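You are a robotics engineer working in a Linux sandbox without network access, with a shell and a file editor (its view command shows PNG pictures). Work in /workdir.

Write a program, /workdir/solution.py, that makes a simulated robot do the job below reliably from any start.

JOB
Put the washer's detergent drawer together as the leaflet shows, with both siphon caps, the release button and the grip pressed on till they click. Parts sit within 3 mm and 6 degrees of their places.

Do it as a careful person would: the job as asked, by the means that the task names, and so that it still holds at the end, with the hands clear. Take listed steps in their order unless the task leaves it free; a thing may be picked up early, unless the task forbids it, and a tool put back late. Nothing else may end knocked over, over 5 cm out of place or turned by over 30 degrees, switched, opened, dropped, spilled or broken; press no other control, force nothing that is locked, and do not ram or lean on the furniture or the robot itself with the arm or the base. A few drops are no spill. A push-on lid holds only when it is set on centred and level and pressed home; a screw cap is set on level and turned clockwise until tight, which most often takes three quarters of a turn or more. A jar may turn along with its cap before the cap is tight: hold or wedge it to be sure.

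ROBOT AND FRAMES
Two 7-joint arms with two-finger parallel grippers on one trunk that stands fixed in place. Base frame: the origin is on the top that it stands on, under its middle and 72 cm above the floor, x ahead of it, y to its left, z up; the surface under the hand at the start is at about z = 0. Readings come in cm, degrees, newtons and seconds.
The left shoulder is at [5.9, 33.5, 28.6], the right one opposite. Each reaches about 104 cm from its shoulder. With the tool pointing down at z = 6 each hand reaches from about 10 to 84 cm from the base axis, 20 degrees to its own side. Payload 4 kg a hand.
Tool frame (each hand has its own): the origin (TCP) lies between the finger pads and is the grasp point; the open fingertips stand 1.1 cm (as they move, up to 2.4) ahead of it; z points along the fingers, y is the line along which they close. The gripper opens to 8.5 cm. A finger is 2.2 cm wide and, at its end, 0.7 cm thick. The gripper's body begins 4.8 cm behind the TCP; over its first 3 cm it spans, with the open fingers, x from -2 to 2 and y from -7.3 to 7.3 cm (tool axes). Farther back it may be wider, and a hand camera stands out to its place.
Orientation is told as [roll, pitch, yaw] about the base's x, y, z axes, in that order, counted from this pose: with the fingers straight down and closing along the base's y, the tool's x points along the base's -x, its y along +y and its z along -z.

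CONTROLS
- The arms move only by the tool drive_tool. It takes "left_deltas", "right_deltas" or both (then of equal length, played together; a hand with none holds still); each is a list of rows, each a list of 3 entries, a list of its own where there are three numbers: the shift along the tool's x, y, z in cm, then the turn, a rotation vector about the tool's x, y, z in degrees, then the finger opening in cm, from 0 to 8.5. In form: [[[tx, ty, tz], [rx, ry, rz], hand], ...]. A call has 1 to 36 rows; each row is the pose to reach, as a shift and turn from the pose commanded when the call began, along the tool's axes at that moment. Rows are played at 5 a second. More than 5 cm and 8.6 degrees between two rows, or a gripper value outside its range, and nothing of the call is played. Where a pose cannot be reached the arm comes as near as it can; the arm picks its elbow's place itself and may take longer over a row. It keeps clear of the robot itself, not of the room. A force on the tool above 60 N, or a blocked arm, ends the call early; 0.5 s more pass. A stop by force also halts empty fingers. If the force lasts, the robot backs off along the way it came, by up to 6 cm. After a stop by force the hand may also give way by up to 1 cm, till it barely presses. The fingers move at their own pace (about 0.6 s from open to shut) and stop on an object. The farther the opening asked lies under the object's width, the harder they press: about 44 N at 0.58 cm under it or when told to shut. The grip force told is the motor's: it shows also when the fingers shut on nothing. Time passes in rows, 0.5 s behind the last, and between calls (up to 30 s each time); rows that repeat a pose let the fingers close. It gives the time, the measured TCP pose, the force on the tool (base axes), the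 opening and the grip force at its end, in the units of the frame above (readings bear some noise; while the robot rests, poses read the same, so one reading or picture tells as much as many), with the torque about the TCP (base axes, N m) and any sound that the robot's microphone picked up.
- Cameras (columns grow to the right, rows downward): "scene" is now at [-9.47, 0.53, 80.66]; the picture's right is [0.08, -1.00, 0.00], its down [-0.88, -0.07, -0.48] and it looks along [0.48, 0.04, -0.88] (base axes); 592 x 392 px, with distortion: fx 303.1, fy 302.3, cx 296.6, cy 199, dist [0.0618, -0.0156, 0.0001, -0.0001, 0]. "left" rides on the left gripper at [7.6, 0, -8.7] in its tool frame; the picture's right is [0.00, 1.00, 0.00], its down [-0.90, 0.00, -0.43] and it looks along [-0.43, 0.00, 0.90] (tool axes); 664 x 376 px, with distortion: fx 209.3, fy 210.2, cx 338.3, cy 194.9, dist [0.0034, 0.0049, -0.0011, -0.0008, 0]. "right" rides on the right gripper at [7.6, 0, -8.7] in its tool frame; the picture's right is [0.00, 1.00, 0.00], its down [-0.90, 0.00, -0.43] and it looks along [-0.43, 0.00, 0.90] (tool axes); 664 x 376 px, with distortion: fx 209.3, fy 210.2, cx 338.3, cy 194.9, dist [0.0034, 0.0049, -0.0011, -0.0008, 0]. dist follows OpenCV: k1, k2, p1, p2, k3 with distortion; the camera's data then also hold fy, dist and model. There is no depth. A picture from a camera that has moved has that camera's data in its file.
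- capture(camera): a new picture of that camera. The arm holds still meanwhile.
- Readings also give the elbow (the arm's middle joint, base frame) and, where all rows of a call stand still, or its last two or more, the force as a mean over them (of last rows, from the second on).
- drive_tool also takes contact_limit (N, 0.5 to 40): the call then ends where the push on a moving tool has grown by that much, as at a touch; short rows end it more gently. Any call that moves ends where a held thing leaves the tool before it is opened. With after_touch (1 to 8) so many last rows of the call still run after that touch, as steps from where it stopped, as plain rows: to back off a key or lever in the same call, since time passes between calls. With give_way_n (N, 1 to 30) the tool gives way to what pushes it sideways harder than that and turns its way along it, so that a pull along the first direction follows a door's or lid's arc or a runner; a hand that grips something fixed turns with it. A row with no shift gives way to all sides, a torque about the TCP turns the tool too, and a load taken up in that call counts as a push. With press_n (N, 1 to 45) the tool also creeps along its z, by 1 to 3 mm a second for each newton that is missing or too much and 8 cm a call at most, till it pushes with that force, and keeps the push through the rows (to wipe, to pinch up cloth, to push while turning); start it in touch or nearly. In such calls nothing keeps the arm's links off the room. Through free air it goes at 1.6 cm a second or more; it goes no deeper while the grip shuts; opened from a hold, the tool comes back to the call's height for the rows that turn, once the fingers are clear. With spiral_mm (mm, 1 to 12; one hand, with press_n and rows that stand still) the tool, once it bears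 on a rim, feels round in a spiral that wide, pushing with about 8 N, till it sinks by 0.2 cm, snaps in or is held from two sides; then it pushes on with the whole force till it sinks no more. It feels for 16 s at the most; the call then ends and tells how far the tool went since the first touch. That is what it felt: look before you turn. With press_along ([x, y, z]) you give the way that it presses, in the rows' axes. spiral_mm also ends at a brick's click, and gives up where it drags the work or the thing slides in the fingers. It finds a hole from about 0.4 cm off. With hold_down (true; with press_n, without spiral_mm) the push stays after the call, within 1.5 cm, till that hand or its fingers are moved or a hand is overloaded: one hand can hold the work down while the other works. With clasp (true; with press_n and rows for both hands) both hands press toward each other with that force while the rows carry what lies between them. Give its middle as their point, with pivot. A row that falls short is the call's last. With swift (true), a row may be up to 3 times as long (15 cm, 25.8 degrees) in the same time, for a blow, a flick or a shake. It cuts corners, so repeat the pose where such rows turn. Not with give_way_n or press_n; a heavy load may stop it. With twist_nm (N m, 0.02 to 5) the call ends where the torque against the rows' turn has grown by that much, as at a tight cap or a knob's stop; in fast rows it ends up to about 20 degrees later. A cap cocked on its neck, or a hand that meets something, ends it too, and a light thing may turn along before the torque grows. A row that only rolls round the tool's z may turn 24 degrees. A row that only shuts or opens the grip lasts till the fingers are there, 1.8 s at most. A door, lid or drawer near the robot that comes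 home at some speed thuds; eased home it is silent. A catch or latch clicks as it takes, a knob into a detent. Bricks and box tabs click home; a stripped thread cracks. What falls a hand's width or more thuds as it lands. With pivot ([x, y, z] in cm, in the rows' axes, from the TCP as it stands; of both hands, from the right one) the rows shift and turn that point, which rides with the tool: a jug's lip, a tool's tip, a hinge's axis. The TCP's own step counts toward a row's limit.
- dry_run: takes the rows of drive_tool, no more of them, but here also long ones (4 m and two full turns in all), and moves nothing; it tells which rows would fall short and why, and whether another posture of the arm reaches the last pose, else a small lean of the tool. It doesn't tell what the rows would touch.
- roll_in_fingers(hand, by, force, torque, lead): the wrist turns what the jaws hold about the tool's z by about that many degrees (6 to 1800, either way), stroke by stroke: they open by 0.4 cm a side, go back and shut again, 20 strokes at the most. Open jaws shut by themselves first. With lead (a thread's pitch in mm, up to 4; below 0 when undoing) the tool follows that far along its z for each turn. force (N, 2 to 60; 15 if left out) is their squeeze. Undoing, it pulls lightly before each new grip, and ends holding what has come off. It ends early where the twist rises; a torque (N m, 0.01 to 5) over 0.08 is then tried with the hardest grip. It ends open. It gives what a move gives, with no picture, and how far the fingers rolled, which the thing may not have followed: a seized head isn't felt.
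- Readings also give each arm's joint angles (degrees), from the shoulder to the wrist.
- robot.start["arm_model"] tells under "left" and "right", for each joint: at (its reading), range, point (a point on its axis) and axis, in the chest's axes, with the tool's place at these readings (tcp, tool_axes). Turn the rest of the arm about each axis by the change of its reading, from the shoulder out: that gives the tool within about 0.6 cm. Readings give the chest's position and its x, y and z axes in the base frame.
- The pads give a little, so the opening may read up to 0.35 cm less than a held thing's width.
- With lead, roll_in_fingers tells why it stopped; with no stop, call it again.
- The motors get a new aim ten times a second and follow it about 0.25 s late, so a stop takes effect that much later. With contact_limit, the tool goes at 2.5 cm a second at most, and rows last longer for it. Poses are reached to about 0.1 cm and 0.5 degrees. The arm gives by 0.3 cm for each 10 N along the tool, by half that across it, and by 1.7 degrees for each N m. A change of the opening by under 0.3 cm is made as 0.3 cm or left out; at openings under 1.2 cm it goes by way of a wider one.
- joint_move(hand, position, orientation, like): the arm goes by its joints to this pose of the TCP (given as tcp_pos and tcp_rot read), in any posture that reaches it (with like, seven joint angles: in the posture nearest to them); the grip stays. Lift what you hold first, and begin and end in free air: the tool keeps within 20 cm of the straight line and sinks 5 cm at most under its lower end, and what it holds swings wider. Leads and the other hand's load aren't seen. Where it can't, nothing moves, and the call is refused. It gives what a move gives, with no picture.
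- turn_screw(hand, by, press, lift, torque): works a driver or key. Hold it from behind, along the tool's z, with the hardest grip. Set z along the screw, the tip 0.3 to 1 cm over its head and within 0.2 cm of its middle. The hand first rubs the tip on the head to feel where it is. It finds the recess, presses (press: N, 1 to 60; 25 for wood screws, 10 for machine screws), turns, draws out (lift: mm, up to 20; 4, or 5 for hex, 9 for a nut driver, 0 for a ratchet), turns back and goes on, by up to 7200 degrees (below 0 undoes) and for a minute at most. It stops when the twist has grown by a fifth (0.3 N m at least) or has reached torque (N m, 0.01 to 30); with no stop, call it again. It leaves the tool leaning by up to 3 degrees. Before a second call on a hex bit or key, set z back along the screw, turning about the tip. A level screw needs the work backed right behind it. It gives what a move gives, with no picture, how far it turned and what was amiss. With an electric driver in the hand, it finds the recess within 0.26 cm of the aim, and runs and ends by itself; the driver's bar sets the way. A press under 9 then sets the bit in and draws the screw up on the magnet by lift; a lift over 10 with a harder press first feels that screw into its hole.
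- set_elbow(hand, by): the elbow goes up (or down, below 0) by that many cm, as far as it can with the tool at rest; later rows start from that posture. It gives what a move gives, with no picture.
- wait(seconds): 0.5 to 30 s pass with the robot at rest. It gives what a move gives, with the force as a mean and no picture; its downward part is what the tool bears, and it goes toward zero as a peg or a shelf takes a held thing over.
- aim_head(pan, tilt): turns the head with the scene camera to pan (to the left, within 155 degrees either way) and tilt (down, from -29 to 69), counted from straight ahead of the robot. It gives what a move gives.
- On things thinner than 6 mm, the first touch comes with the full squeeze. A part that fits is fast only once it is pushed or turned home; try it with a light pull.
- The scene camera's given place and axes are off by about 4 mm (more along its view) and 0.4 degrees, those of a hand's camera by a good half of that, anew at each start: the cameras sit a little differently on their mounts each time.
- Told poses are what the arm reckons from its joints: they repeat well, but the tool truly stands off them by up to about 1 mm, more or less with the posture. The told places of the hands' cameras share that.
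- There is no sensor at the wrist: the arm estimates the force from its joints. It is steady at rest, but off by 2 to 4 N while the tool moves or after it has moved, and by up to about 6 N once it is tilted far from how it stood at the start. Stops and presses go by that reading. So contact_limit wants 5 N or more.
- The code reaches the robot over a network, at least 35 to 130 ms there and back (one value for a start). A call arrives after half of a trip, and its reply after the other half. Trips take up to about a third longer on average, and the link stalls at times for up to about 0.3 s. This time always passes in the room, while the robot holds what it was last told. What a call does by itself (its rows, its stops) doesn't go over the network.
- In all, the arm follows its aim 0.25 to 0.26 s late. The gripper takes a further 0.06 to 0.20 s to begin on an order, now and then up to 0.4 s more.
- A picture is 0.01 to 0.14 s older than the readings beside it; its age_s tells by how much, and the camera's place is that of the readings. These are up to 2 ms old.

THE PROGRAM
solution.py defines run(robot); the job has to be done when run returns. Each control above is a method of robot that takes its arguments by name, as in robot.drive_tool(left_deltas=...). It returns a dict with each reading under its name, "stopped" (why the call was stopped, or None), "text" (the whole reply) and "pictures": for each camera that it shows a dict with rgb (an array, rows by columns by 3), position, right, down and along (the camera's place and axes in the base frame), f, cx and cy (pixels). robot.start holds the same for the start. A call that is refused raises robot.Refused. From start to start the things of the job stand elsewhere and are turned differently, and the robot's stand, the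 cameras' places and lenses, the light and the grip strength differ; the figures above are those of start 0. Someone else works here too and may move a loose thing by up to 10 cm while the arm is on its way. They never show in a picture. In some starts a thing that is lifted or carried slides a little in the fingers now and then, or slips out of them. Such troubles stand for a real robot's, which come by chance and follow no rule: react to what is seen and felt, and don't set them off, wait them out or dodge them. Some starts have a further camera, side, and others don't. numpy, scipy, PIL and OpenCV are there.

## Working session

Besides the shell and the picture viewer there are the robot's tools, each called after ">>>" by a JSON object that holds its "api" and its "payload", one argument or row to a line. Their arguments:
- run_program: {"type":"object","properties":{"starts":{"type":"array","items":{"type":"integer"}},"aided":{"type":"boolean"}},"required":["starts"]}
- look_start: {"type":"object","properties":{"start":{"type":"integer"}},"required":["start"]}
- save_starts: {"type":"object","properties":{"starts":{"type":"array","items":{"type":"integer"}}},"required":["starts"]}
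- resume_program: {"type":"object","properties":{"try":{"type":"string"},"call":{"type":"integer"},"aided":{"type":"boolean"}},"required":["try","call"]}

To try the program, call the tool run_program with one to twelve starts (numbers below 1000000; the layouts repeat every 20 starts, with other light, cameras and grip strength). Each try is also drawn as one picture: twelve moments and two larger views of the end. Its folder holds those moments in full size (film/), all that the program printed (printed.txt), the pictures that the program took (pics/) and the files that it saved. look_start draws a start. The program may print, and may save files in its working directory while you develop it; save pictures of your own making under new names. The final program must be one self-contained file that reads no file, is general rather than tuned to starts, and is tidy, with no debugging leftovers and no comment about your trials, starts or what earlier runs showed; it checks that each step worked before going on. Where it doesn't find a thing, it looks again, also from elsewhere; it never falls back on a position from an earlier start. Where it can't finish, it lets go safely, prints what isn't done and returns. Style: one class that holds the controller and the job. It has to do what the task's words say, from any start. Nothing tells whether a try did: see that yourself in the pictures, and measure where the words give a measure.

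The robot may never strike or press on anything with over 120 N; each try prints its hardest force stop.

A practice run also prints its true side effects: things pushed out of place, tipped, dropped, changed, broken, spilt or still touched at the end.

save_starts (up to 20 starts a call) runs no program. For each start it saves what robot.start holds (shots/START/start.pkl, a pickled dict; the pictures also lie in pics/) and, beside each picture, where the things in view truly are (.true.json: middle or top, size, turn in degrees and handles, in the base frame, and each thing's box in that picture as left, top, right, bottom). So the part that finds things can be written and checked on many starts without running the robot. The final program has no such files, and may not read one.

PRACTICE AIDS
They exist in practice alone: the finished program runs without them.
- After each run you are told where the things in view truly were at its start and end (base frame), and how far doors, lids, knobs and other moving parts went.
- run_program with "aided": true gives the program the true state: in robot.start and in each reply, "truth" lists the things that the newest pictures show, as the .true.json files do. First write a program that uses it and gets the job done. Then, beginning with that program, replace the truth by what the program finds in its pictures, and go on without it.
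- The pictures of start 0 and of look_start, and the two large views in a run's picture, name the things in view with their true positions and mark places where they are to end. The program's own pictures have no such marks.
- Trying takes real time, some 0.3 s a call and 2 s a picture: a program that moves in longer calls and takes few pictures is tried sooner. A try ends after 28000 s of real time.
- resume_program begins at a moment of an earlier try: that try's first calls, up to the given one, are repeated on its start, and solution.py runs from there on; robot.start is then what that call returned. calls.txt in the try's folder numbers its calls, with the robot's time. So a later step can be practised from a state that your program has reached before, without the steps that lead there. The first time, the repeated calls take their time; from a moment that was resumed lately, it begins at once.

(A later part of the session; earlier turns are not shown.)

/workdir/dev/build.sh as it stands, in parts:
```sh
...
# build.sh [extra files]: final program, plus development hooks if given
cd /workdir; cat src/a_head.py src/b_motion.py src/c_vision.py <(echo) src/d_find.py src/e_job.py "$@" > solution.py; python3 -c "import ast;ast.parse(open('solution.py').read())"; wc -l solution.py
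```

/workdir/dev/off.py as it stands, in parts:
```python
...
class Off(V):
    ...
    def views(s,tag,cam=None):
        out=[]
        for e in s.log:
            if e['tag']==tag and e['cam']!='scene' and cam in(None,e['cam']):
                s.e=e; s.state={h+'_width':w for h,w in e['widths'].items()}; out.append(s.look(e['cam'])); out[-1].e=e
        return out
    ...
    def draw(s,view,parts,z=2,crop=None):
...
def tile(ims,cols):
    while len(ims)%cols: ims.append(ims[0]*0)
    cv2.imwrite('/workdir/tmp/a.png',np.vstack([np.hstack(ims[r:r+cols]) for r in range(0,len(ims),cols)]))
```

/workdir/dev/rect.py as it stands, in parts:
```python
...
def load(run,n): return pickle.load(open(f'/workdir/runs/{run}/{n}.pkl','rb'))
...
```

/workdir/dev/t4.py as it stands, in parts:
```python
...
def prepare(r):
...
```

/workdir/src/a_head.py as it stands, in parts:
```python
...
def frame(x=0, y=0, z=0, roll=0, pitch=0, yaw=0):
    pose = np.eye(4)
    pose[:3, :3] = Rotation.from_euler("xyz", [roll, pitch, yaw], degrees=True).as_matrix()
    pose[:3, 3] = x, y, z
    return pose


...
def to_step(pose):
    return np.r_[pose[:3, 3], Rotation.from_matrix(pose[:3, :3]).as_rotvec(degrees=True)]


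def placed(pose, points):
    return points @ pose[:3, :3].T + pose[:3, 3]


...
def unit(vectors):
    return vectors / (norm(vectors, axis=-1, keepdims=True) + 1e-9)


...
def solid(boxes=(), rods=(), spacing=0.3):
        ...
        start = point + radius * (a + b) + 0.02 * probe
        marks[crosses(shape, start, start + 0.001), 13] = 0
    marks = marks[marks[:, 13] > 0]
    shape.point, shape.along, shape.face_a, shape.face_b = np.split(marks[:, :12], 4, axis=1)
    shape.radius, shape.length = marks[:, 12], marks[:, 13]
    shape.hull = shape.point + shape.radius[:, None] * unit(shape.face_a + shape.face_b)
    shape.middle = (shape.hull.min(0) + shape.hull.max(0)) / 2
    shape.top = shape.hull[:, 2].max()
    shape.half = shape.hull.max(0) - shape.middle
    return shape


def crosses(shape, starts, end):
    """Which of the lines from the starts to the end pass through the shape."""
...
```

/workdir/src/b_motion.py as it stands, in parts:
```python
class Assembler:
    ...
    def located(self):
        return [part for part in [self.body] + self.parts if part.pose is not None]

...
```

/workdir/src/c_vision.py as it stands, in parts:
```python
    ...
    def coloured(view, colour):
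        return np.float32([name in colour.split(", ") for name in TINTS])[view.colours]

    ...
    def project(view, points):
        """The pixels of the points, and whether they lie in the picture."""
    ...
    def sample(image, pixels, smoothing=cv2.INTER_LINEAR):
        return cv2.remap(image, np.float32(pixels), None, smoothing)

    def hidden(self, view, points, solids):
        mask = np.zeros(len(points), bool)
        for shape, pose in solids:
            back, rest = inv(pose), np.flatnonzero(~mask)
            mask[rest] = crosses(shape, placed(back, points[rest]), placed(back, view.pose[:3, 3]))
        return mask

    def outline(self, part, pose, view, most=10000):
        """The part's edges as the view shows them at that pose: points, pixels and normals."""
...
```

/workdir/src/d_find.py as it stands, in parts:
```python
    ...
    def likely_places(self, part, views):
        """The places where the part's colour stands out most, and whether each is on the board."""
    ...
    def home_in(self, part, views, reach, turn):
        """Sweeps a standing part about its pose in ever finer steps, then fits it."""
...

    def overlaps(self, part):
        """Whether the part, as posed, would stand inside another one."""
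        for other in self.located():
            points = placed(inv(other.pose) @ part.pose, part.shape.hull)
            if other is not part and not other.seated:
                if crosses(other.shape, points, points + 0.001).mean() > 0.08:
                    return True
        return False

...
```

```bash
cd /workdir && cat dev/t8.py dev/t8s.py dev/off.py dev/t4.py dev/replay.py; ls runs/012_start47 runs/012_start47/film | head -40
```

```text
__name__='x'
exec(open('/workdir/dev/t4.py').read())
rows=[]
for r in map(int,sys.argv[1:]):
    o=prepare(r); names=[d['name'] for d in PARTS]
    for n in names:
        if n in BAD.get(r,()): continue
        p=o.parts[n]
        for kind in ('survey','near'):
            for k in names:
                q=o.parts[k]; q.seated=kind!='survey' and names.index(k)<names.index(n); q.pose=o.parts[q.base].pose@frame(*q.seat) if q.seated else frame(*START[k],.9)
            vs=o.views('survey','left') if kind=='survey' else o.views(NAMES[n]+':'+kind)
            o.home_in(p,vs,1.2,5); rows.append((r,n,kind,'local',norm(p.pose[:2,3]-START[n]),1,p.match))
            for place,onb in list(o.likely_places(p,vs)):
                for ht in range(max(p.repeat//180,1) if kind=='survey' else 1):
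                    p.pose=frame(*place,yaw=180*ht); o.home_in(p,vs,1+.25*norm(p.shape.half[:2]),90)
                    d=norm(p.pose[:2,3]-START[n]); a=np.degrees(np.arctan2(p.pose[1,0],p.pose[0,0])); rep=p.repeat or 1e-9
                    good=d<.9 and abs((a+rep/2)%rep-rep/2)<8
                    if good or not o.overlaps(p): rows.append((r,n,kind,'true' if good else 'false',d,onb,p.match))
            if kind=='near':
              for sh in ((3,0),(0,3),(-2.5,0),(0,-2.5)):
                p.pose=frame(*np.add(START[n],sh),.9); o.home_in(p,vs,1.2,5); rows.append((r,n,kind,'moved',0,1,p.match))
pickle.dump(rows,open('/workdir/tmp/t8_%s.pkl'%sys.argv[1],'wb'))
import pickle,glob,numpy as np
rows=sum([pickle.load(open(f,'rb')) for f in glob.glob('/workdir/tmp/t8_*.pkl')],[])
for n in dict.fromkeys(r[1] for r in rows):
  out=''
  for kind in ('survey','near'):
    g=lambda t:np.array([(r[0],*r[4:]) for r in rows if r[1:4]==(n,kind,t)]).reshape(-1,4)
    L,T,F,M=g('local'),g('true'),g('false'),g('moved'); sc=lambda A,r:(A[:,3]*(.5+.5*A[:,2]))[A[:,0]==r].max(initial=.001)
    out+=' | %s dmax %.2f min %.2f false %.2f ratio %.2f'%(kind,L[:,1].max(),L[:,3].min(),(F[:,3]*(.5+.5*F[:,2])).max(initial=0),min(9,*(sc(T,r)/sc(F,r) for r in L[:,0])))
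  print('%-8s'%n[:8],out,'moved %.2f'%M[:,3].max())
"""offline harness: the vision methods on logged pictures"""
import pickle,sys,time,os
os.environ['OPENBLAS_NUM_THREADS']='1'
src=lambda n:open('/workdir/src/'+n).read()
exec(src('a_head.py')+src('b_motion.py')+src('c_vision.py')+'\n'+src('d_find.py')+src('e_job.py')); V=Assembler
np.set_printoptions(precision=2,suppress=True,linewidth=220); cv2.setNumThreads(1)
NAMES=dict(zip(['body']+[p['name'] for p in PARTS],['dispenser body','softener','bleach','prewash','blue siphon','yellow siphon','gate','grid','button','front','dispenser grip']))
START=dict(zip(NAMES,[(27,13.5),(40.7,30.5),(40.7,13),(40.7,-16.5),(41,21.5),(41,4.8),(30.5,-14),(30.5,-20),(21.5,-17),(26.3,33),(36.5,40)]))
class Off(V):
    def __init__(s,run):
        s.log=[e for e in pickle.load(open(f'/workdir/runs/{run}/log.pkl','rb')) if e['tag']!='stat']
        s.parts={p['name']:SimpleNamespace(**{'clicks':False,**p},pose=None,match=0,seated=False) for p in [BODY]+PARTS}; s.body=s.parts['body']
        s.mount={h:np.eye(4) for h in SIDE}; s.robot=s; s.floor=.9
    def located(s): return [p for p in s.parts.values() if p.pose is not None]
    def reseat(s): pass
    def capture(s,camera):
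        p=dict(s.e['pic']); p['rgb']=cv2.imdecode(p['png'],1); return {'pictures':{camera:p}}
    def tool(s,h): return s.e['poses'][h]
    def views(s,tag,cam=None):
        out=[]
        for e in s.log:
            if e['tag']==tag and e['cam']!='scene' and cam in(None,e['cam']):
                s.e=e; s.state={h+'_width':w for h,w in e['widths'].items()}; out.append(s.look(e['cam'])); out[-1].e=e
        return out
    def truth(s,e,name):
        t=[t for n,t in e['truth'].items() if NAMES[name] in n][0]; p=s.parts[name]
        return frame(*t['centre'],yaw=t['yaw']+90)@frame(*-p.shape.middle)
    def draw(s,view,parts,z=2,crop=None):
        a=cv2.resize(view.image.astype('u1')[...,::-1].copy(),None,fx=z,fy=z,interpolation=cv2.INTER_CUBIC)
        for p in parts:
            l=s.outline(p,p.pose,view)
            if not len(l.points): continue
            o,c,g=s.edge_offsets(view,l,1.5); o=o-g*view.glare
            for u,oo,cc in zip(l.pixels,o,c): cv2.circle(a,tuple((((u+.5)*z-.5)*8).round().astype(int)),7,(255,0,255) if cc<.3 else (0,255,0) if abs(oo)<.5 else (0,0,255),-1,cv2.LINE_AA,3)
        if crop is not None:
            u=s.project(view,placed(crop[0].pose,crop[0].shape.middle)[None])[0][0]*z; a=cv2.getRectSubPix(a,(crop[1],crop[2]),tuple(map(float,u.round()+.5)))
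        return a[::-1,::-1].copy()
def tile(ims,cols):
    while len(ims)%cols: ims.append(ims[0]*0)
    cv2.imwrite('/workdir/tmp/a.png',np.vstack([np.hstack(ims[r:r+cols]) for r in range(0,len(ims),cols)]))
exec(open('/workdir/dev/off.py').read())
DEBUG=False
BAD={28:('softener insert','blue siphon cap'),33:('softener insert','blue siphon cap','grip'),37:('softener insert','blue siphon cap'),29:('front','grip'),30:('grip',)}
LEVEL=(1,1,.03,.1,.1,5)
def prepare(r):
    o=Off('010_start%d'%r); b=o.body; b.pose=frame(27,13.5,.9)
    vs=o.views('survey','left')+o.views('calib')
    o.fit(vs,[(b,b.pose,LEVEL)],calibrate='left',reaches=(8,6,5,4,3,2.5,2,1.5,1.5))
    for n in START: o.parts[n].pose=frame(*START[n],.9)
    vs=o.views('survey','right')+o.views('softener:hover','right')
    o.parts['softener insert'].pose=None
    o.fit(vs,[(b,b.pose,(.05,.05,.03,.1,.1,.1))],calibrate='right',reaches=(8,6,5,4,3,2.5,2,1.5,1.5))
    for n in START: o.parts[n].pose=frame(*START[n],.9)
    return o
if __name__=='__main__':
  rows=[]
  for r in map(int,sys.argv[1:]):
    o=prepare(r); b=o.body
    print(r,to_step(o.mount['left']),to_step(o.mount['right']))
    for d in PARTS:
        n=d['name']; p=o.parts[n]; tag=NAMES[n]
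        if n in BAD.get(r,()): p.pose=None; continue
        v=o.views(tag+':near'); P=p.pose
        p.pose=frame(.3,-.4)@P@frame(yaw=3); o.home_in(p,v,1,8)
        e=to_step(inv(P)@p.pose); near=[*e[:3],e[5] if p.repeat else 0,p.match]
        base=o.parts[p.base]; out=[]
        for stage,h in (('hover',1.3),('aim',.4)):
            for cams in ((None,'left','right') if stage=='aim' else (None,)):
                vs=o.views(tag+':'+stage,cams); T=vs[0].e['poses']['left']
                keep={q.name:q.pose for q in (b,base)}
                p.pose=base.pose@frame(*p.seat)@frame(z=p.entry+h)
                free=[(p,T,HELD_PLAY),(b,b.pose,STANDING_PLAY)]+([(base,base.pose,SEATED_PLAY)] if base is not b else [])
                o.fit(vs,free,reaches=(4,3,2.5,2,1.5,1.5))
                e=to_step(inv(base.pose@frame(*p.seat)@frame(z=p.entry+h))@p.pose)
                out.append([*e,p.match,b.match,base.match])
                for k in keep: o.parts[k].pose=keep[k]
        vs=o.views(tag+':done'); p.pose=base.pose@frame(*p.seat)
        free=[(p,p.pose,LOOSE_PLAY),(b,b.pose,STANDING_PLAY)]+([(base,base.pose,SEATED_PLAY)] if base is not b else [])
        o.fit(vs,free,reaches=(4,3,2.5,2,1.5,1.5))
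        e=to_step(inv(base.pose@frame(*p.seat))@p.pose)
        out.append([*e,p.match,b.match,base.match])
        b.pose=frame(27,13.5,.9)
        if base is not b: base.pose=b.pose@frame(*base.seat)
        p.pose=base.pose@frame(*p.seat)
        rows.append((r,n,near,out))
  pickle.dump(rows,open('/workdir/tmp/t4_%s.pkl'%sys.argv[1],'wb'))
"""replays a logged try through the present code: python3 dev/replay.py RUN [last call]"""
import os,sys,pickle
os.environ['OPENBLAS_NUM_THREADS']='1'
src=lambda n:open('/workdir/src/'+n).read()
exec(src('a_head.py')+src('b_motion.py')+src('c_vision.py')+'\n'+src('d_find.py')+src('e_job.py')+open('/workdir/dev/hooks.py').read())
np.set_printoptions(precision=2,suppress=True,linewidth=220); cv2.setNumThreads(1)
class End(Exception): pass
class Replay:
    class Refused(Exception): pass
    def __init__(s,run,last=10**9): s.all=pickle.load(open(f'/workdir/runs/{run}/log.pkl','rb')); s.start=s.all[0][2]; s.log=[0]; s.last=last
    def __getattr__(s,name):
        def call(**kw):
            i=len(s.log)
            if i>=len(s.all) or i>s.last or s.all[i][0]!=name or set(kw)!=set(s.all[i][1]): raise End(i)
            s.log.append(0); o=dict(s.all[i][2])
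            if 'pictures' in o: o['pictures']={c:dict(p,rgb=cv2.imdecode(p['png'],1)) for c,p in o['pictures'].items()}
            return o
        return call
VIEWS=[]
hook('look',lambda s,o,h:(setattr(o,'n',len(s.robot.log)-1),VIEWS.append(o)))
def replay(run,last=10**9):
    del NOTES[:],VIEWS[:]; s=Assembler(Replay(run,last))
    try: s.assemble()
    except End as e: NOTES.append('END %s of %d'%(e,len(s.robot.all)))
    except RuntimeError as e: NOTES.append('FAIL %s'%e)
    return s
def draw(s,view,parts,z=2,crop=None):
    a=cv2.resize(view.image.astype('u1')[...,::-1].copy(),None,fx=z,fy=z,interpolation=cv2.INTER_CUBIC)
    for p in parts:
        if p.pose is None: continue
        l=s.outline(p,p.pose,view)
        if not len(l.points): continue
        o,c,g=s.edge_offsets(view,l,1.5)
        for u,oo,cc in zip(l.pixels,o,c): cv2.circle(a,tuple((((u+.5)*z-.5)*8).round().astype(int)),7,(255,0,255) if cc<.3 else (0,255,0) if abs(oo)<.6 else (0,0,255),-1,cv2.LINE_AA,3)
    if crop is not None:
        u=s.project(view,np.array([crop[0]],float))[0][0]*z; a=cv2.getRectSubPix(a,(crop[1],crop[2]),tuple(map(float,u.round()+.5)))
    return a[::-1,::-1].copy()
def tile(ims,cols):
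    while len(ims)%cols: ims.append(ims[0]*0)
    cv2.imwrite('/workdir/tmp/a.png',np.vstack([np.hstack(ims[r:r+cols]) for r in range(0,len(ims),cols)]))
if __name__=='__main__':
    s=replay(sys.argv[1],*map(int,sys.argv[2:])); print('\n'.join(NOTES))
runs/012_start47:
calls.txt
film
film.png
log.pkl
notes.txt
pics
printed.txt
solution.py

runs/012_start47/film:
00_0s.png
01_11s.png
02_34s.png
03_51s.png
04_63s.png
05_82s.png
06_94s.png
07_111s.png
08_124s.png
09_139s.png
10_164s.png
11_179s.png
```

View /workdir/start0/pics/000_scene.png

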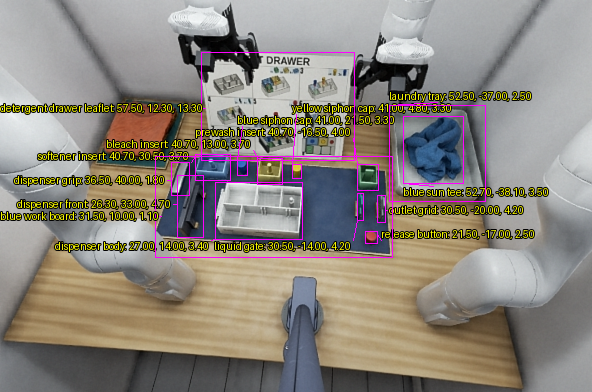

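```bash
cd /workdir && python3 - <<'E'
import pickle,glob,numpy as np
rows=sum([pickle.load(open(f,'rb')) for f in glob.glob('/workdir/tmp/t8_*.pkl')],[])
for r in rows:
    if r[3]=='false' and r[6]*(.5+.5*r[5])>.3: print(r)
E
python3 dev/t8s.py
```

```text
(28, 'front', 'survey', 'false', np.float64(0.4752372471643823), np.uint8(1), np.float64(0.31726472166606406))
(28, 'grip', 'near', 'false', np.float64(13.848024718898968), np.uint8(1), np.float64(0.5408629032322463))
(30, 'outlet grid', 'survey', 'false', np.float64(55.457263968995406), np.uint8(1), np.float64(0.591404657417243))
(30, 'front', 'survey', 'false', np.float64(0.8299274502000205), np.uint8(1), np.float64(0.30420361646972216))
(31, 'front', 'survey', 'false', np.float64(0.4435328456808852), np.uint8(1), np.float64(0.41515559413159964))
(32, 'front', 'survey', 'false', np.float64(0.46351259027780045), np.uint8(1), np.float64(0.38353438323521777))
(32, 'front', 'near', 'false', np.float64(0.9483265946580122), np.uint8(1), np.float64(0.3119690983161565))
(33, 'front', 'survey', 'false', np.float64(0.38177126191746324), np.uint8(1), np.float64(0.30917475777775816))
(34, 'front', 'survey', 'false', np.float64(0.5351597527530296), np.uint8(1), np.float64(0.32890002987304423))
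(35, 'outlet grid', 'survey', 'false', np.float64(55.47602518434464), np.uint8(1), np.float64(0.5700824591873027))
(35, 'front', 'survey', 'false', np.float64(0.5405159295027636), np.uint8(1), np.float64(0.35181386805720144))
(36, 'outlet grid', 'survey', 'false', np.float64(55.518407550554215), np.uint8(1), np.float64(0.5316392715326024))
(36, 'front', 'survey', 'false', np.float64(0.596191946755699), np.uint8(1), np.float64(0.34791901764395156))
(37, 'front', 'survey', 'false', np.float64(0.5995388662658144), np.uint8(1), np.float64(0.3312384432692636))
(38, 'front', 'survey', 'false', np.float64(0.29774102994582546), np.uint8(1), np.float64(0.35649525071307336))
softener  | survey dmax 0.21 min 0.61 false 0.18 ratio 4.06 | near dmax 0.12 min 0.79 false 0.16 ratio 4.92 moved 0.55
bleach i  | survey dmax 0.18 min 0.50 false 0.27 ratio 2.63 | near dmax 0.14 min 0.65 false 0.17 ratio 2.40 moved 0.54
prewash   | survey dmax 0.16 min 0.63 false 0.00 ratio 9.00 | near dmax 0.16 min 0.64 false 0.00 ratio 9.00 moved 0.42
blue sip  | survey dmax 0.22 min 0.55 false 0.09 ratio 6.18 | near dmax 0.19 min 0.36 false 0.03 ratio 9.00 moved 0.17
yellow s  | survey dmax 0.22 min 0.58 false 0.00 ratio 9.00 | near dmax 0.16 min 0.49 false 0.00 ratio 9.00 moved 0.19
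liquid g  | survey dmax 0.21 min 0.47 false 0.25 ratio 2.04 | near dmax 0.15 min 0.37 false 0.00 ratio 9.00 moved 0.36
outlet g  | survey dmax 0.57 min 0.39 false 0.59 ratio 0.70 | near dmax 0.15 min 0.41 false 0.18 ratio 0.01 moved 0.38
release   | survey dmax 0.18 min 0.63 false 0.00 ratio 9.00 | near dmax 0.13 min 0.43 false 0.00 ratio 9.00 moved 0.18
front     | survey dmax 0.22 min 0.47 false 0.42 ratio 1.54 | near dmax 0.12 min 0.39 false 0.31 ratio 0.00 moved 0.45
grip      | survey dmax 0.43 min 0.53 false 0.24 ratio 2.40 | near dmax 0.61 min 0.63 false 0.54 ratio 0.63 moved 0.46
```

```bash
cd /workdir && cat > dev/t9.py <<'E'
__name__='x'
exec(open('/workdir/dev/t4.py').read())
o=prepare(30); p=o.parts['outlet grid']; vs=o.views('survey','left'); ims=[]
for place,onb in list(o.likely_places(p,vs)):
    p.pose=frame(*place); o.home_in(p,vs,1+.25*norm(p.shape.half[:2]),90); print(place,onb,to_step(p.pose),p.match,[len(o.outline(p,p.pose,v).points) for v in vs])
    if p.match>.3:
        ims+=[o.draw(v,[p],4,(p,400,400)) for v in vs]
tile(ims,3)
E
python3 dev/t9.py
```

```text
[ 31.  -19.5   0.9] 1 [ 30.65 -19.62   0.9   -0.03  -0.     0.41] 0.4131670718528097 [0, 134, 151]
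[40.  36.   0.9] 1 [40.64 34.52  0.9   0.01 -0.    0.02] 0.591404657417243 [69, 70, 0]
[ 41.5 -18.5   0.9] 1 [ 40.95 -18.25   0.9    0.     0.    12.96] 0.2114562652923387 [0, 86, 79]
```

View /workdir/tmp/a.png

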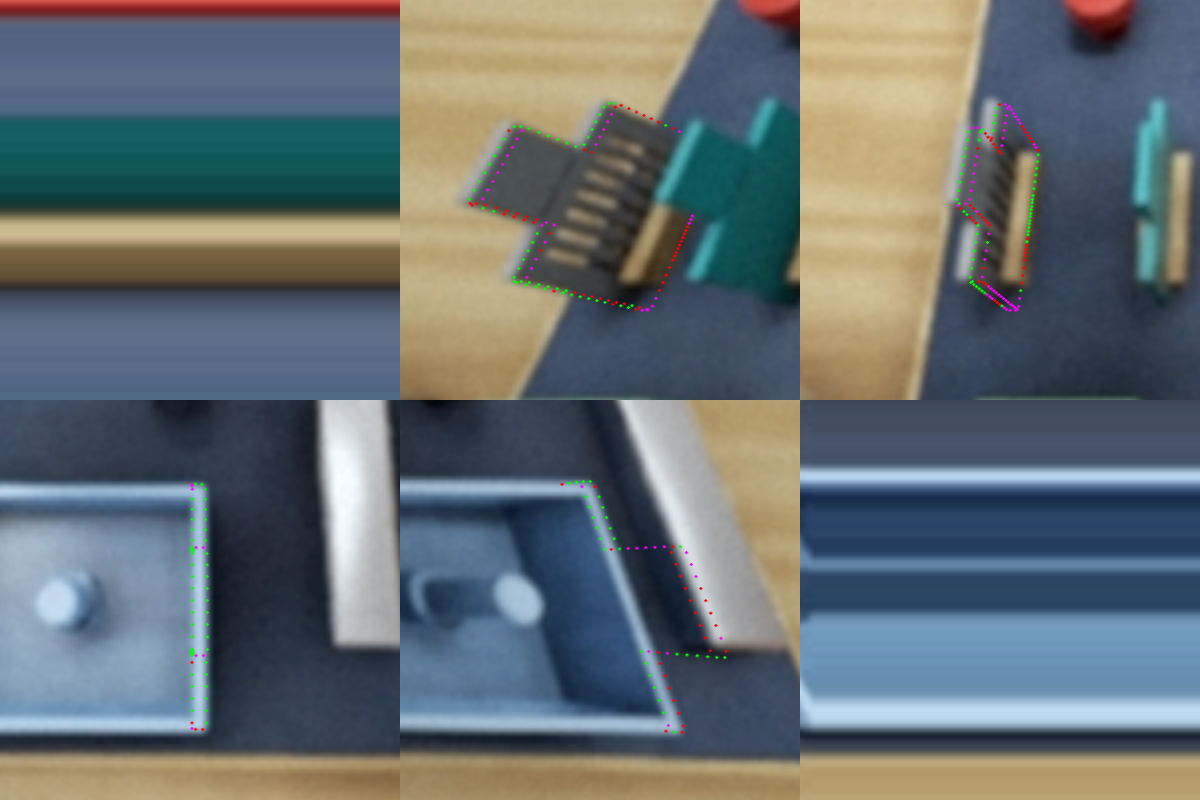

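```bash
cd /workdir && python3 - <<'E'
import re
p='src/a_head.py'; s=open(p).read()
s=s.replace('''    shape.half = shape.hull.max(0) - shape.middle
''','''    shape.half = shape.hull.max(0) - shape.middle
    cloud = shape.middle + shape.half * np.random.default_rng(0).uniform(-1, 1, (2000, 3))
    shape.core = cloud[crosses(shape, cloud, cloud + 0.001)][:300]
''')
open(p,'w').write(s)
p='src/d_find.py'; s=open(p).read()
a=s.index('    def overlaps'); b=s.index('    def locate')
s=s[:a]+'''    def fill(self, part, views):
        """The share of the part, as posed, that shows its colour and is not inside another."""
        points = placed(part.pose, part.shape.core)
        others = [(p.shape, p.pose) for p in self.located() if p is not part]
        shown, seen = 0, 20
        for view in views:
            pixels, keep = self.project(view, points)
            keep &= ~self.hidden(view, points, others + view.grippers)
            shown += self.sample(self.coloured(view, part.colour), pixels[None])[0, keep].sum()
            seen += keep.sum()
        inside = sum(crosses(shape, placed(inv(pose), points), placed(inv(pose), points) + 0.001)
                     for shape, pose in others)
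        return shown / seen * max(0, 1 - 4 * np.mean(inside))

'''+s[b:]
open(p,'w').write(s)
s=open('dev/t8.py').read()
s=s.replace("1,p.match))","1,p.match,o.fill(p,vs)))").replace("if good or not o.overlaps(p): rows.append((r,n,kind,'true' if good else 'false',d,onb,p.match))","rows.append((r,n,kind,'true' if good else 'false',d,onb,p.match,o.fill(p,vs)))")
open('dev/t8.py','w').write(s)
open('dev/t8s.py','w').write('''import pickle,glob,numpy as np
rows=sum([pickle.load(open(f,'rb')) for f in glob.glob('/workdir/tmp/t8_*.pkl')],[])
for n in dict.fromkeys(r[1] for r in rows):
  out=''
  for kind in ('survey','near'):
    g=lambda t:np.array([(r[0],*r[4:]) for r in rows if r[1:4]==(n,kind,t)]).reshape(-1,5)
    L,T,F,M=g('local'),g('true'),g('false'),g('moved'); S=lambda A:A[:,3]*(.5+.5*A[:,2])*A[:,4]; sc=lambda A,r:S(A)[A[:,0]==r].max(initial=.001)
    out+=' | %s dmax %.2f match %.2f fill %.2f min %.2f false %.2f ratio %.2f'%(kind,L[:,1].max(),L[:,3].min(),L[:,4].min(),S(L).min(),S(F).max(initial=0),min(9,*(sc(T,r)/sc(F,r) for r in L[:,0])))
  print('%-8s'%n[:8],out,'moved %.2f'%S(M).max())
''')
E
cat dev/t8.py | head -30; time (python3 dev/t8.py 27 28 29 30 31 32 & python3 dev/t8.py 33 34 35 36 37 38; wait); python3 dev/t8s.py
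```

```text
__name__='x'
exec(open('/workdir/dev/t4.py').read())
rows=[]
for r in map(int,sys.argv[1:]):
    o=prepare(r); names=[d['name'] for d in PARTS]
    for n in names:
        if n in BAD.get(r,()): continue
        p=o.parts[n]
        for kind in ('survey','near'):
            for k in names:
                q=o.parts[k]; q.seated=kind!='survey' and names.index(k)<names.index(n); q.pose=o.parts[q.base].pose@frame(*q.seat) if q.seated else frame(*START[k],.9)
            vs=o.views('survey','left') if kind=='survey' else o.views(NAMES[n]+':'+kind)
            o.home_in(p,vs,1.2,5); rows.append((r,n,kind,'local',norm(p.pose[:2,3]-START[n]),1,p.match,o.fill(p,vs)))
            for place,onb in list(o.likely_places(p,vs)):
                for ht in range(max(p.repeat//180,1) if kind=='survey' else 1):
                    p.pose=frame(*place,yaw=180*ht); o.home_in(p,vs,1+.25*norm(p.shape.half[:2]),90)
                    d=norm(p.pose[:2,3]-START[n]); a=np.degrees(np.arctan2(p.pose[1,0],p.pose[0,0])); rep=p.repeat or 1e-9
                    good=d<.9 and abs((a+rep/2)%rep-rep/2)<8
                    rows.append((r,n,kind,'true' if good else 'false',d,onb,p.match,o.fill(p,vs)))
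            if kind=='near':
              for sh in ((3,0),(0,3),(-2.5,0),(0,-2.5)):
                p.pose=frame(*np.add(START[n],sh),.9); o.home_in(p,vs,1.2,5); rows.append((r,n,kind,'moved',0,1,p.match,o.fill(p,vs)))
pickle.dump(rows,open('/workdir/tmp/t8_%s.pkl'%sys.argv[1],'wb'))
softener  | survey dmax 0.21 match 0.61 fill 0.38 min 0.29 false 0.06 ratio 4.45 | near dmax 0.12 match 0.79 fill 0.54 min 0.43 false 0.04 ratio 9.00 moved 0.29
bleach i  | survey dmax 0.18 match 0.50 fill 0.84 min 0.46 false 0.22 ratio 3.32 | near dmax 0.14 match 0.65 fill 0.78 min 0.59 false 0.10 ratio 3.64 moved 0.45
prewash   | survey dmax 0.16 match 0.63 fill 0.71 min 0.55 false 0.00 ratio 9.00 | near dmax 0.16 match 0.64 fill 0.91 min 0.60 false 0.00 ratio 9.00 moved 0.32
blue sip  | survey dmax 0.22 match 0.55 fill 0.61 min 0.37 false 0.08 ratio 5.55 | near dmax 0.19 match 0.36 fill 0.88 min 0.33 false 0.01 ratio 9.00 moved 0.11
yellow s  | survey dmax 0.22 match 0.58 fill 0.60 min 0.35 false 0.00 ratio 9.00 | near dmax 0.16 match 0.49 fill 0.86 min 0.43 false 0.00 ratio 9.00 moved 0.13
liquid g  | survey dmax 0.21 match 0.47 fill 0.53 min 0.25 false 0.10 ratio 3.76 | near dmax 0.15 match 0.37 fill 0.80 min 0.30 false 0.00 ratio 9.00 moved 0.31
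outlet g  | survey dmax 0.57 match 0.39 fill 0.68 min 0.27 false 0.25 ratio 1.13 | near dmax 0.15 match 0.41 fill 0.72 min 0.32 false 0.08 ratio 0.02 moved 0.23
release   | survey dmax 0.18 match 0.63 fill 0.92 min 0.60 false 0.00 ratio 9.00 | near dmax 0.13 match 0.43 fill 0.93 min 0.41 false 0.00 ratio 9.00 moved 0.03
front     | survey dmax 0.22 match 0.47 fill 0.74 min 0.38 false 0.32 ratio 1.49 | near dmax 0.12 match 0.39 fill 0.66 min 0.29 false 0.23 ratio 0.00 moved 0.35
grip      | survey dmax 0.43 match 0.53 fill 0.85 min 0.46 false 0.23 ratio 2.21 | near dmax 0.61 match 0.63 fill 0.61 min 0.39 false 0.11 ratio 2.34 moved 0.28
real	2m4.397s
user	3m50.949s
sys	0m4.178s
```

```bash
cd /workdir && python3 - <<'E'
import pickle,glob,numpy as np
rows=sum([pickle.load(open(f,'rb')) for f in glob.glob('/workdir/tmp/t8_*.pkl')],[])
f=lambda r:(r[0],r[1],r[2],r[3],*[round(float(x),2) for x in r[4:]])
for r in rows:
    if r[1]=='outlet grid' and r[3] in('false','true') and (r[2]=='near' or r[6]*r[7]>.15): print(f(r))
for r in rows:
    if r[1]=='front' and r[2]=='near' and r[3] in('false','true'): print(f(r))
for r in rows:
    if r[1]=='softener insert' and r[3]=='local': print(f(r))
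E
```

```text
(27, 'outlet grid', 'survey', 'true', 0.58, 1.0, 0.5, 0.69)
(27, 'outlet grid', 'near', 'true', 0.11, 1.0, 0.45, 0.72)
(27, 'outlet grid', 'near', 'false', 20.68, 1.0, 0.11, 0.51)
(27, 'outlet grid', 'near', 'false', 22.46, 0.0, 0.11, 0.1)
(28, 'outlet grid', 'survey', 'true', 0.23, 1.0, 0.37, 0.72)
(28, 'outlet grid', 'near', 'true', 0.16, 1.0, 0.25, 0.85)
(28, 'outlet grid', 'near', 'false', 24.52, 0.0, 0.08, 0.21)
(29, 'outlet grid', 'survey', 'true', 0.49, 1.0, 0.46, 0.68)
(29, 'outlet grid', 'survey', 'false', 34.26, 1.0, 0.35, 0.72)
(29, 'outlet grid', 'near', 'true', 0.03, 1.0, 0.45, 0.72)
(29, 'outlet grid', 'near', 'false', 20.15, 1.0, 0.18, 0.45)
(29, 'outlet grid', 'near', 'false', 22.3, 0.0, 0.05, 0.11)
(30, 'outlet grid', 'survey', 'true', 0.41, 1.0, 0.41, 0.68)
(30, 'outlet grid', 'near', 'true', 0.05, 1.0, 0.41, 0.8)
(30, 'outlet grid', 'near', 'false', 20.18, 1.0, 0.12, 0.51)
(31, 'outlet grid', 'survey', 'true', 0.39, 1.0, 0.46, 0.7)
(31, 'outlet grid', 'near', 'true', 0.13, 1.0, 0.49, 0.75)
(31, 'outlet grid', 'near', 'false', 20.49, 1.0, 0.14, 0.53)
(32, 'outlet grid', 'survey', 'true', 0.33, 1.0, 0.47, 0.72)
(32, 'outlet grid', 'survey', 'false', 30.87, 1.0, 0.27, 0.7)
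(32, 'outlet grid', 'near', 'true', 0.19, 1.0, 0.4, 0.83)
(33, 'outlet grid', 'survey', 'true', 0.47, 1.0, 0.4, 0.69)
(33, 'outlet grid', 'survey', 'false', 33.38, 1.0, 0.29, 0.84)
(33, 'outlet grid', 'near', 'true', 0.52, 1.0, 0.26, 0.46)
(34, 'outlet grid', 'survey', 'true', 0.07, 1.0, 0.52, 0.73)
(34, 'outlet grid', 'survey', 'false', 30.42, 1.0, 0.26, 0.73)
(34, 'outlet grid', 'near', 'true', 0.06, 1.0, 0.42, 0.82)
(34, 'outlet grid', 'near', 'false', 20.22, 1.0, 0.17, 0.48)
(34, 'outlet grid', 'near', 'false', 22.85, 0.0, 0.04, 0.12)
(35, 'outlet grid', 'survey', 'true', 0.36, 1.0, 0.4, 0.7)
(35, 'outlet grid', 'near', 'true', 0.05, 1.0, 0.44, 0.77)
(35, 'outlet grid', 'near', 'false', 20.57, 1.0, 0.1, 0.5)
(35, 'outlet grid', 'near', 'false', 23.04, 0.0, 0.06, 0.12)
(36, 'outlet grid', 'survey', 'true', 0.16, 1.0, 0.42, 0.73)
(36, 'outlet grid', 'near', 'true', 0.52, 1.0, 0.3, 0.33)
(36, 'outlet grid', 'near', 'false', 22.85, 0.0, 0.13, 0.06)
(37, 'outlet grid', 'survey', 'true', 0.38, 1.0, 0.47, 0.67)
(37, 'outlet grid', 'near', 'false', 4.68, 1.0, 0.1, 0.25)
(37, 'outlet grid', 'near', 'false', 20.1, 1.0, 0.15, 0.45)
(38, 'outlet grid', 'survey', 'true', 0.14, 1.0, 0.41, 0.71)
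(38, 'outlet grid', 'near', 'true', 0.23, 1.0, 0.38, 0.73)
(38, 'outlet grid', 'near', 'false', 20.13, 1.0, 0.13, 0.47)
(38, 'outlet grid', 'near', 'false', 22.99, 0.0, 0.08, 0.14)
(27, 'front', 'near', 'true', 0.11, 1.0, 0.47, 0.75)
(28, 'front', 'near', 'true', 0.04, 1.0, 0.52, 0.75)
(30, 'front', 'near', 'false', 1.06, 1.0, 0.23, 0.7)
(31, 'front', 'near', 'true', 0.12, 1.0, 0.57, 0.66)
(32, 'front', 'near', 'false', 0.95, 1.0, 0.31, 0.72)
(33, 'front', 'near', 'true', 0.56, 1.0, 0.14, 0.74)
(34, 'front', 'near', 'true', 0.59, 1.0, 0.25, 0.76)
(35, 'front', 'near', 'true', 0.55, 1.0, 0.22, 0.76)
(36, 'front', 'near', 'true', 0.01, 1.0, 0.57, 0.75)
(37, 'front', 'near', 'true', 0.59, 1.0, 0.21, 0.81)
(38, 'front', 'near', 'true', 0.57, 1.0, 0.2, 0.79)
(27, 'softener insert', 'survey', 'local', 0.19, 1.0, 0.76, 0.75)
(27, 'softener insert', 'near', 'local', 0.12, 1.0, 0.83, 0.63)
(29, 'softener insert', 'survey', 'local', 0.1, 1.0, 0.8, 0.77)
(29, 'softener insert', 'near', 'local', 0.06, 1.0, 0.83, 0.64)
(30, 'softener insert', 'survey', 'local', 0.02, 1.0, 0.61, 0.77)
(30, 'softener insert', 'near', 'local', 0.06, 1.0, 0.82, 0.63)
(31, 'softener insert', 'survey', 'local', 0.07, 1.0, 0.75, 0.38)
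(31, 'softener insert', 'near', 'local', 0.12, 1.0, 0.79, 0.54)
(32, 'softener insert', 'survey', 'local', 0.15, 1.0, 0.81, 0.7)
(32, 'softener insert', 'near', 'local', 0.04, 1.0, 0.84, 0.64)
(34, 'softener insert', 'survey', 'local', 0.06, 1.0, 0.8, 0.74)
(34, 'softener insert', 'near', 'local', 0.03, 1.0, 0.83, 0.62)
(35, 'softener insert', 'survey', 'local', 0.21, 1.0, 0.65, 0.71)
(35, 'softener insert', 'near', 'local', 0.05, 1.0, 0.8, 0.56)
(36, 'softener insert', 'survey', 'local', 0.07, 1.0, 0.79, 0.76)
(36, 'softener insert', 'near', 'local', 0.04, 1.0, 0.8, 0.62)
(38, 'softener insert', 'survey', 'local', 0.03, 1.0, 0.76, 0.76)
(38, 'softener insert', 'near', 'local', 0.05, 1.0, 0.82, 0.59)
```

```bash
cd /workdir && cat > dev/t9.py <<'E'
__name__='x'
exec(open('/workdir/dev/t4.py').read())
ims=[]
for r in (29,33):
  o=prepare(r); p=o.parts['outlet grid']; vs=o.views('survey','left')
  for place,onb in list(o.likely_places(p,vs)):
    p.pose=frame(*place); o.home_in(p,vs,1+.25*norm(p.shape.half[:2]),90); print(place,onb,to_step(p.pose),p.match,o.fill(p,vs),[len(o.outline(p,p.pose,v).points) for v in vs])
    if p.match*o.fill(p,vs)>.15:
        ims+=[o.draw(v,[p],3,(p,300,300)) for v in vs]
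        for v in vs:
            pts=placed(p.pose,p.shape.core); px,keep=o.project(v,pts); keep&=~o.hidden(v,pts,[(q.shape,q.pose) for q in o.located() if q is not p])
            if keep.any(): print('   ',keep.sum(),np.percentile(o.sample(v.image,px[None])[0][keep],(20,50,80),axis=0).round().tolist())
tile(ims,6)
E
python3 dev/t9.py
```

```text
[ 31.  -19.5   0.9] 1 [ 30.77 -19.59   0.9   -0.03  -0.     0.35] 0.46440476558840454 0.6803121034263959 [0, 135, 151]
    271 [[54.0, 55.0, 52.0], [68.0, 70.0, 72.0], [93.0, 84.0, 84.0]]
    300 [[40.0, 38.0, 39.0], [61.0, 63.0, 66.0], [119.0, 104.0, 87.0]]
[ 42.  -18.5   0.9] 1 [ 43.95 -16.88   0.9    0.     0.01  86.06] 0.2588421002866361 0.013399884259259255 [0, 105, 117]
[35.5 12.5  0.9] 1 [34.19 14.06  0.9   0.04  0.05 90.1 ] 0.3451034382239852 0.7167991981002203 [122, 120, 122]
    296 [[38.0, 43.0, 51.0], [59.0, 63.0, 70.0], [98.0, 100.0, 98.0]]
    296 [[38.0, 43.0, 52.0], [53.0, 57.0, 61.0], [92.0, 93.0, 92.0]]
    296 [[33.0, 37.0, 46.0], [54.0, 59.0, 65.0], [97.0, 99.0, 99.0]]
[ 31.  -19.    0.9] 1 [ 30.62 -19.54   0.89  -0.03  -0.     0.18] 0.39603441468040823 0.6850760027589134 [0, 135, 151]
    269 [[60.0, 57.0, 48.0], [76.0, 72.0, 64.0], [96.0, 85.0, 75.0]]
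    300 [[56.0, 51.0, 45.0], [77.0, 72.0, 66.0], [134.0, 115.0, 86.0]]
[28.  34.5  0.9] 1 [27.12 33.59  0.9   0.   -0.   -8.36] 0.11622291080268475 0.0 [29, 1, 3]
[35.5 12.5  0.9] 1 [34.24 13.17  0.89  0.01  0.01 89.56] 0.2864543944378082 0.8378216287364131 [146, 121, 126]
    300 [[44.0, 45.0, 48.0], [74.0, 72.0, 69.0], [111.0, 103.0, 91.0]]
    300 [[39.0, 40.0, 42.0], [63.0, 61.0, 57.0], [91.0, 83.0, 74.0]]
    300 [[40.0, 42.0, 46.0], [66.0, 64.0, 63.0], [109.0, 102.0, 94.0]]
```

View /workdir/tmp/a.png

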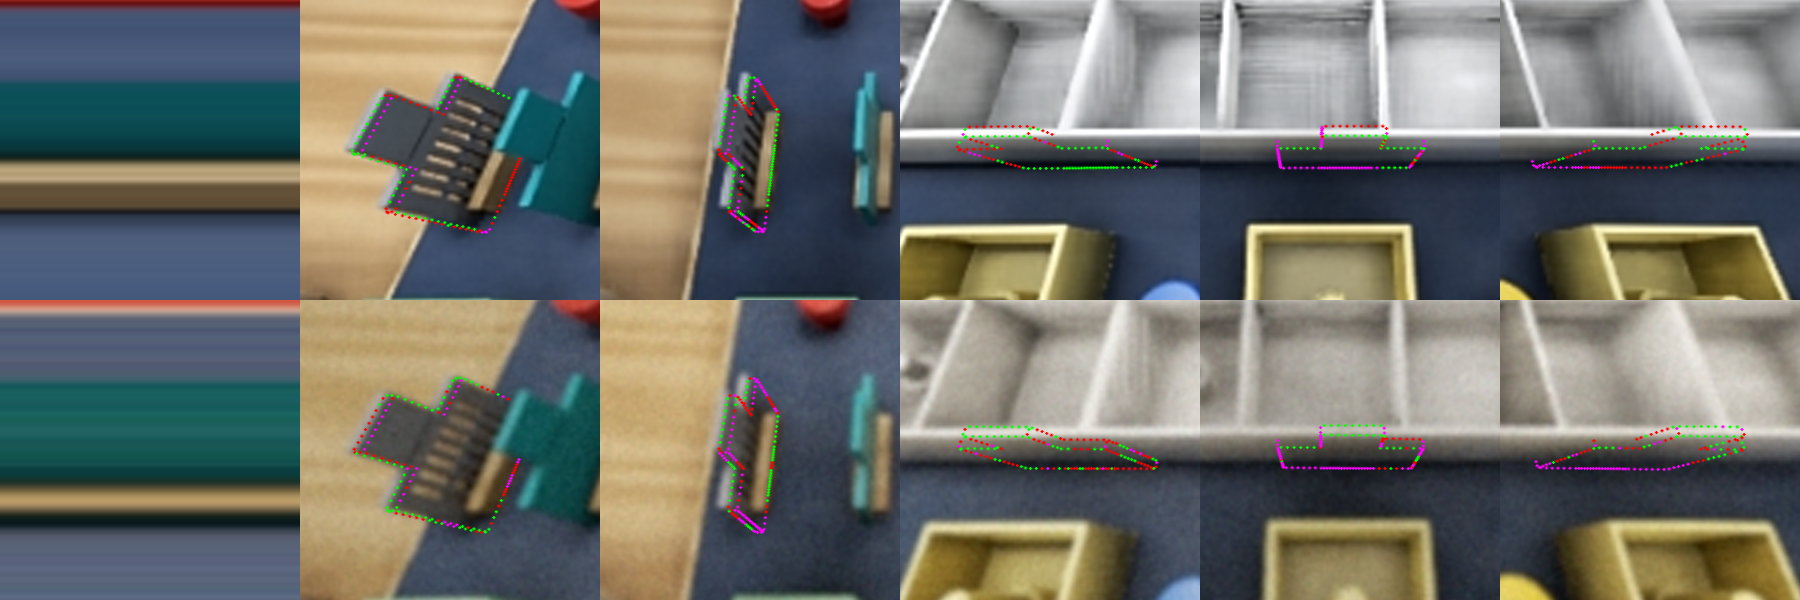

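```bash
cd /workdir && python3 - <<'E'
p='src/a_head.py'; s=open(p).read()
s=s.replace('''    cloud = shape.middle + shape.half * np.random.default_rng(0).uniform(-1, 1, (2000, 3))
    shape.core = cloud[crosses(shape, cloud, cloud + 0.001)][:300]
''','''    noise = np.random.default_rng(0).uniform(-1, 1, (2000, 3))
    cloud = shape.middle + shape.half * noise
    shape.core = cloud[crosses(shape, cloud, cloud + 0.001)][:300]
    shape.halo = shape.core + 0.6 * unit(noise[-len(shape.core):])
''')
open(p,'w').write(s)
p='src/d_find.py'; s=open(p).read()
a=s.index('        inside = sum('); b=s.index('    def locate')
s=s[:a]+'''        halo = placed(part.pose, part.shape.halo)
        touching = sum(crosses(shape, placed(inv(pose), points), placed(inv(pose), halo))
                       for shape, pose in others)
        return shown / seen * max(0, 1 - 4 * np.mean(touching))

'''+s[b:]
s=s.replace("shows its colour and is not inside another.","shows its colour and stands clear of others.")
open(p,'w').write(s)
E
time (python3 dev/t8.py 27 28 29 30 31 32 & python3 dev/t8.py 33 34 35 36 37 38; wait); python3 dev/t8s.py
```

```text
softener  | survey dmax 0.21 match 0.61 fill 0.38 min 0.29 false 0.06 ratio 4.45 | near dmax 0.12 match 0.79 fill 0.54 min 0.43 false 0.03 ratio 9.00 moved 0.29
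bleach i  | survey dmax 0.18 match 0.50 fill 0.84 min 0.46 false 0.20 ratio 3.65 | near dmax 0.14 match 0.65 fill 0.78 min 0.59 false 0.10 ratio 3.64 moved 0.45
prewash   | survey dmax 0.16 match 0.63 fill 0.71 min 0.55 false 0.00 ratio 9.00 | near dmax 0.16 match 0.64 fill 0.91 min 0.60 false 0.00 ratio 9.00 moved 0.32
blue sip  | survey dmax 0.22 match 0.55 fill 0.61 min 0.37 false 0.08 ratio 5.55 | near dmax 0.19 match 0.36 fill 0.88 min 0.33 false 0.01 ratio 9.00 moved 0.11
yellow s  | survey dmax 0.22 match 0.58 fill 0.60 min 0.35 false 0.00 ratio 9.00 | near dmax 0.16 match 0.49 fill 0.86 min 0.43 false 0.00 ratio 9.00 moved 0.13
liquid g  | survey dmax 0.21 match 0.47 fill 0.53 min 0.25 false 0.10 ratio 3.76 | near dmax 0.15 match 0.37 fill 0.80 min 0.30 false 0.00 ratio 9.00 moved 0.31
outlet g  | survey dmax 0.57 match 0.39 fill 0.68 min 0.27 false 0.16 ratio 2.11 | near dmax 0.15 match 0.41 fill 0.72 min 0.32 false 0.08 ratio 0.02 moved 0.23
release   | survey dmax 0.18 match 0.63 fill 0.92 min 0.60 false 0.00 ratio 9.00 | near dmax 0.13 match 0.43 fill 0.93 min 0.41 false 0.00 ratio 9.00 moved 0.03
front     | survey dmax 0.22 match 0.47 fill 0.74 min 0.38 false 0.32 ratio 1.49 | near dmax 0.12 match 0.39 fill 0.66 min 0.29 false 0.23 ratio 0.00 moved 0.35
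grip      | survey dmax 0.43 match 0.53 fill 0.85 min 0.46 false 0.23 ratio 2.21 | near dmax 0.61 match 0.63 fill 0.61 min 0.39 false 0.11 ratio 2.34 moved 0.28
real	2m0.143s
user	3m50.231s
sys	0m3.741s
```

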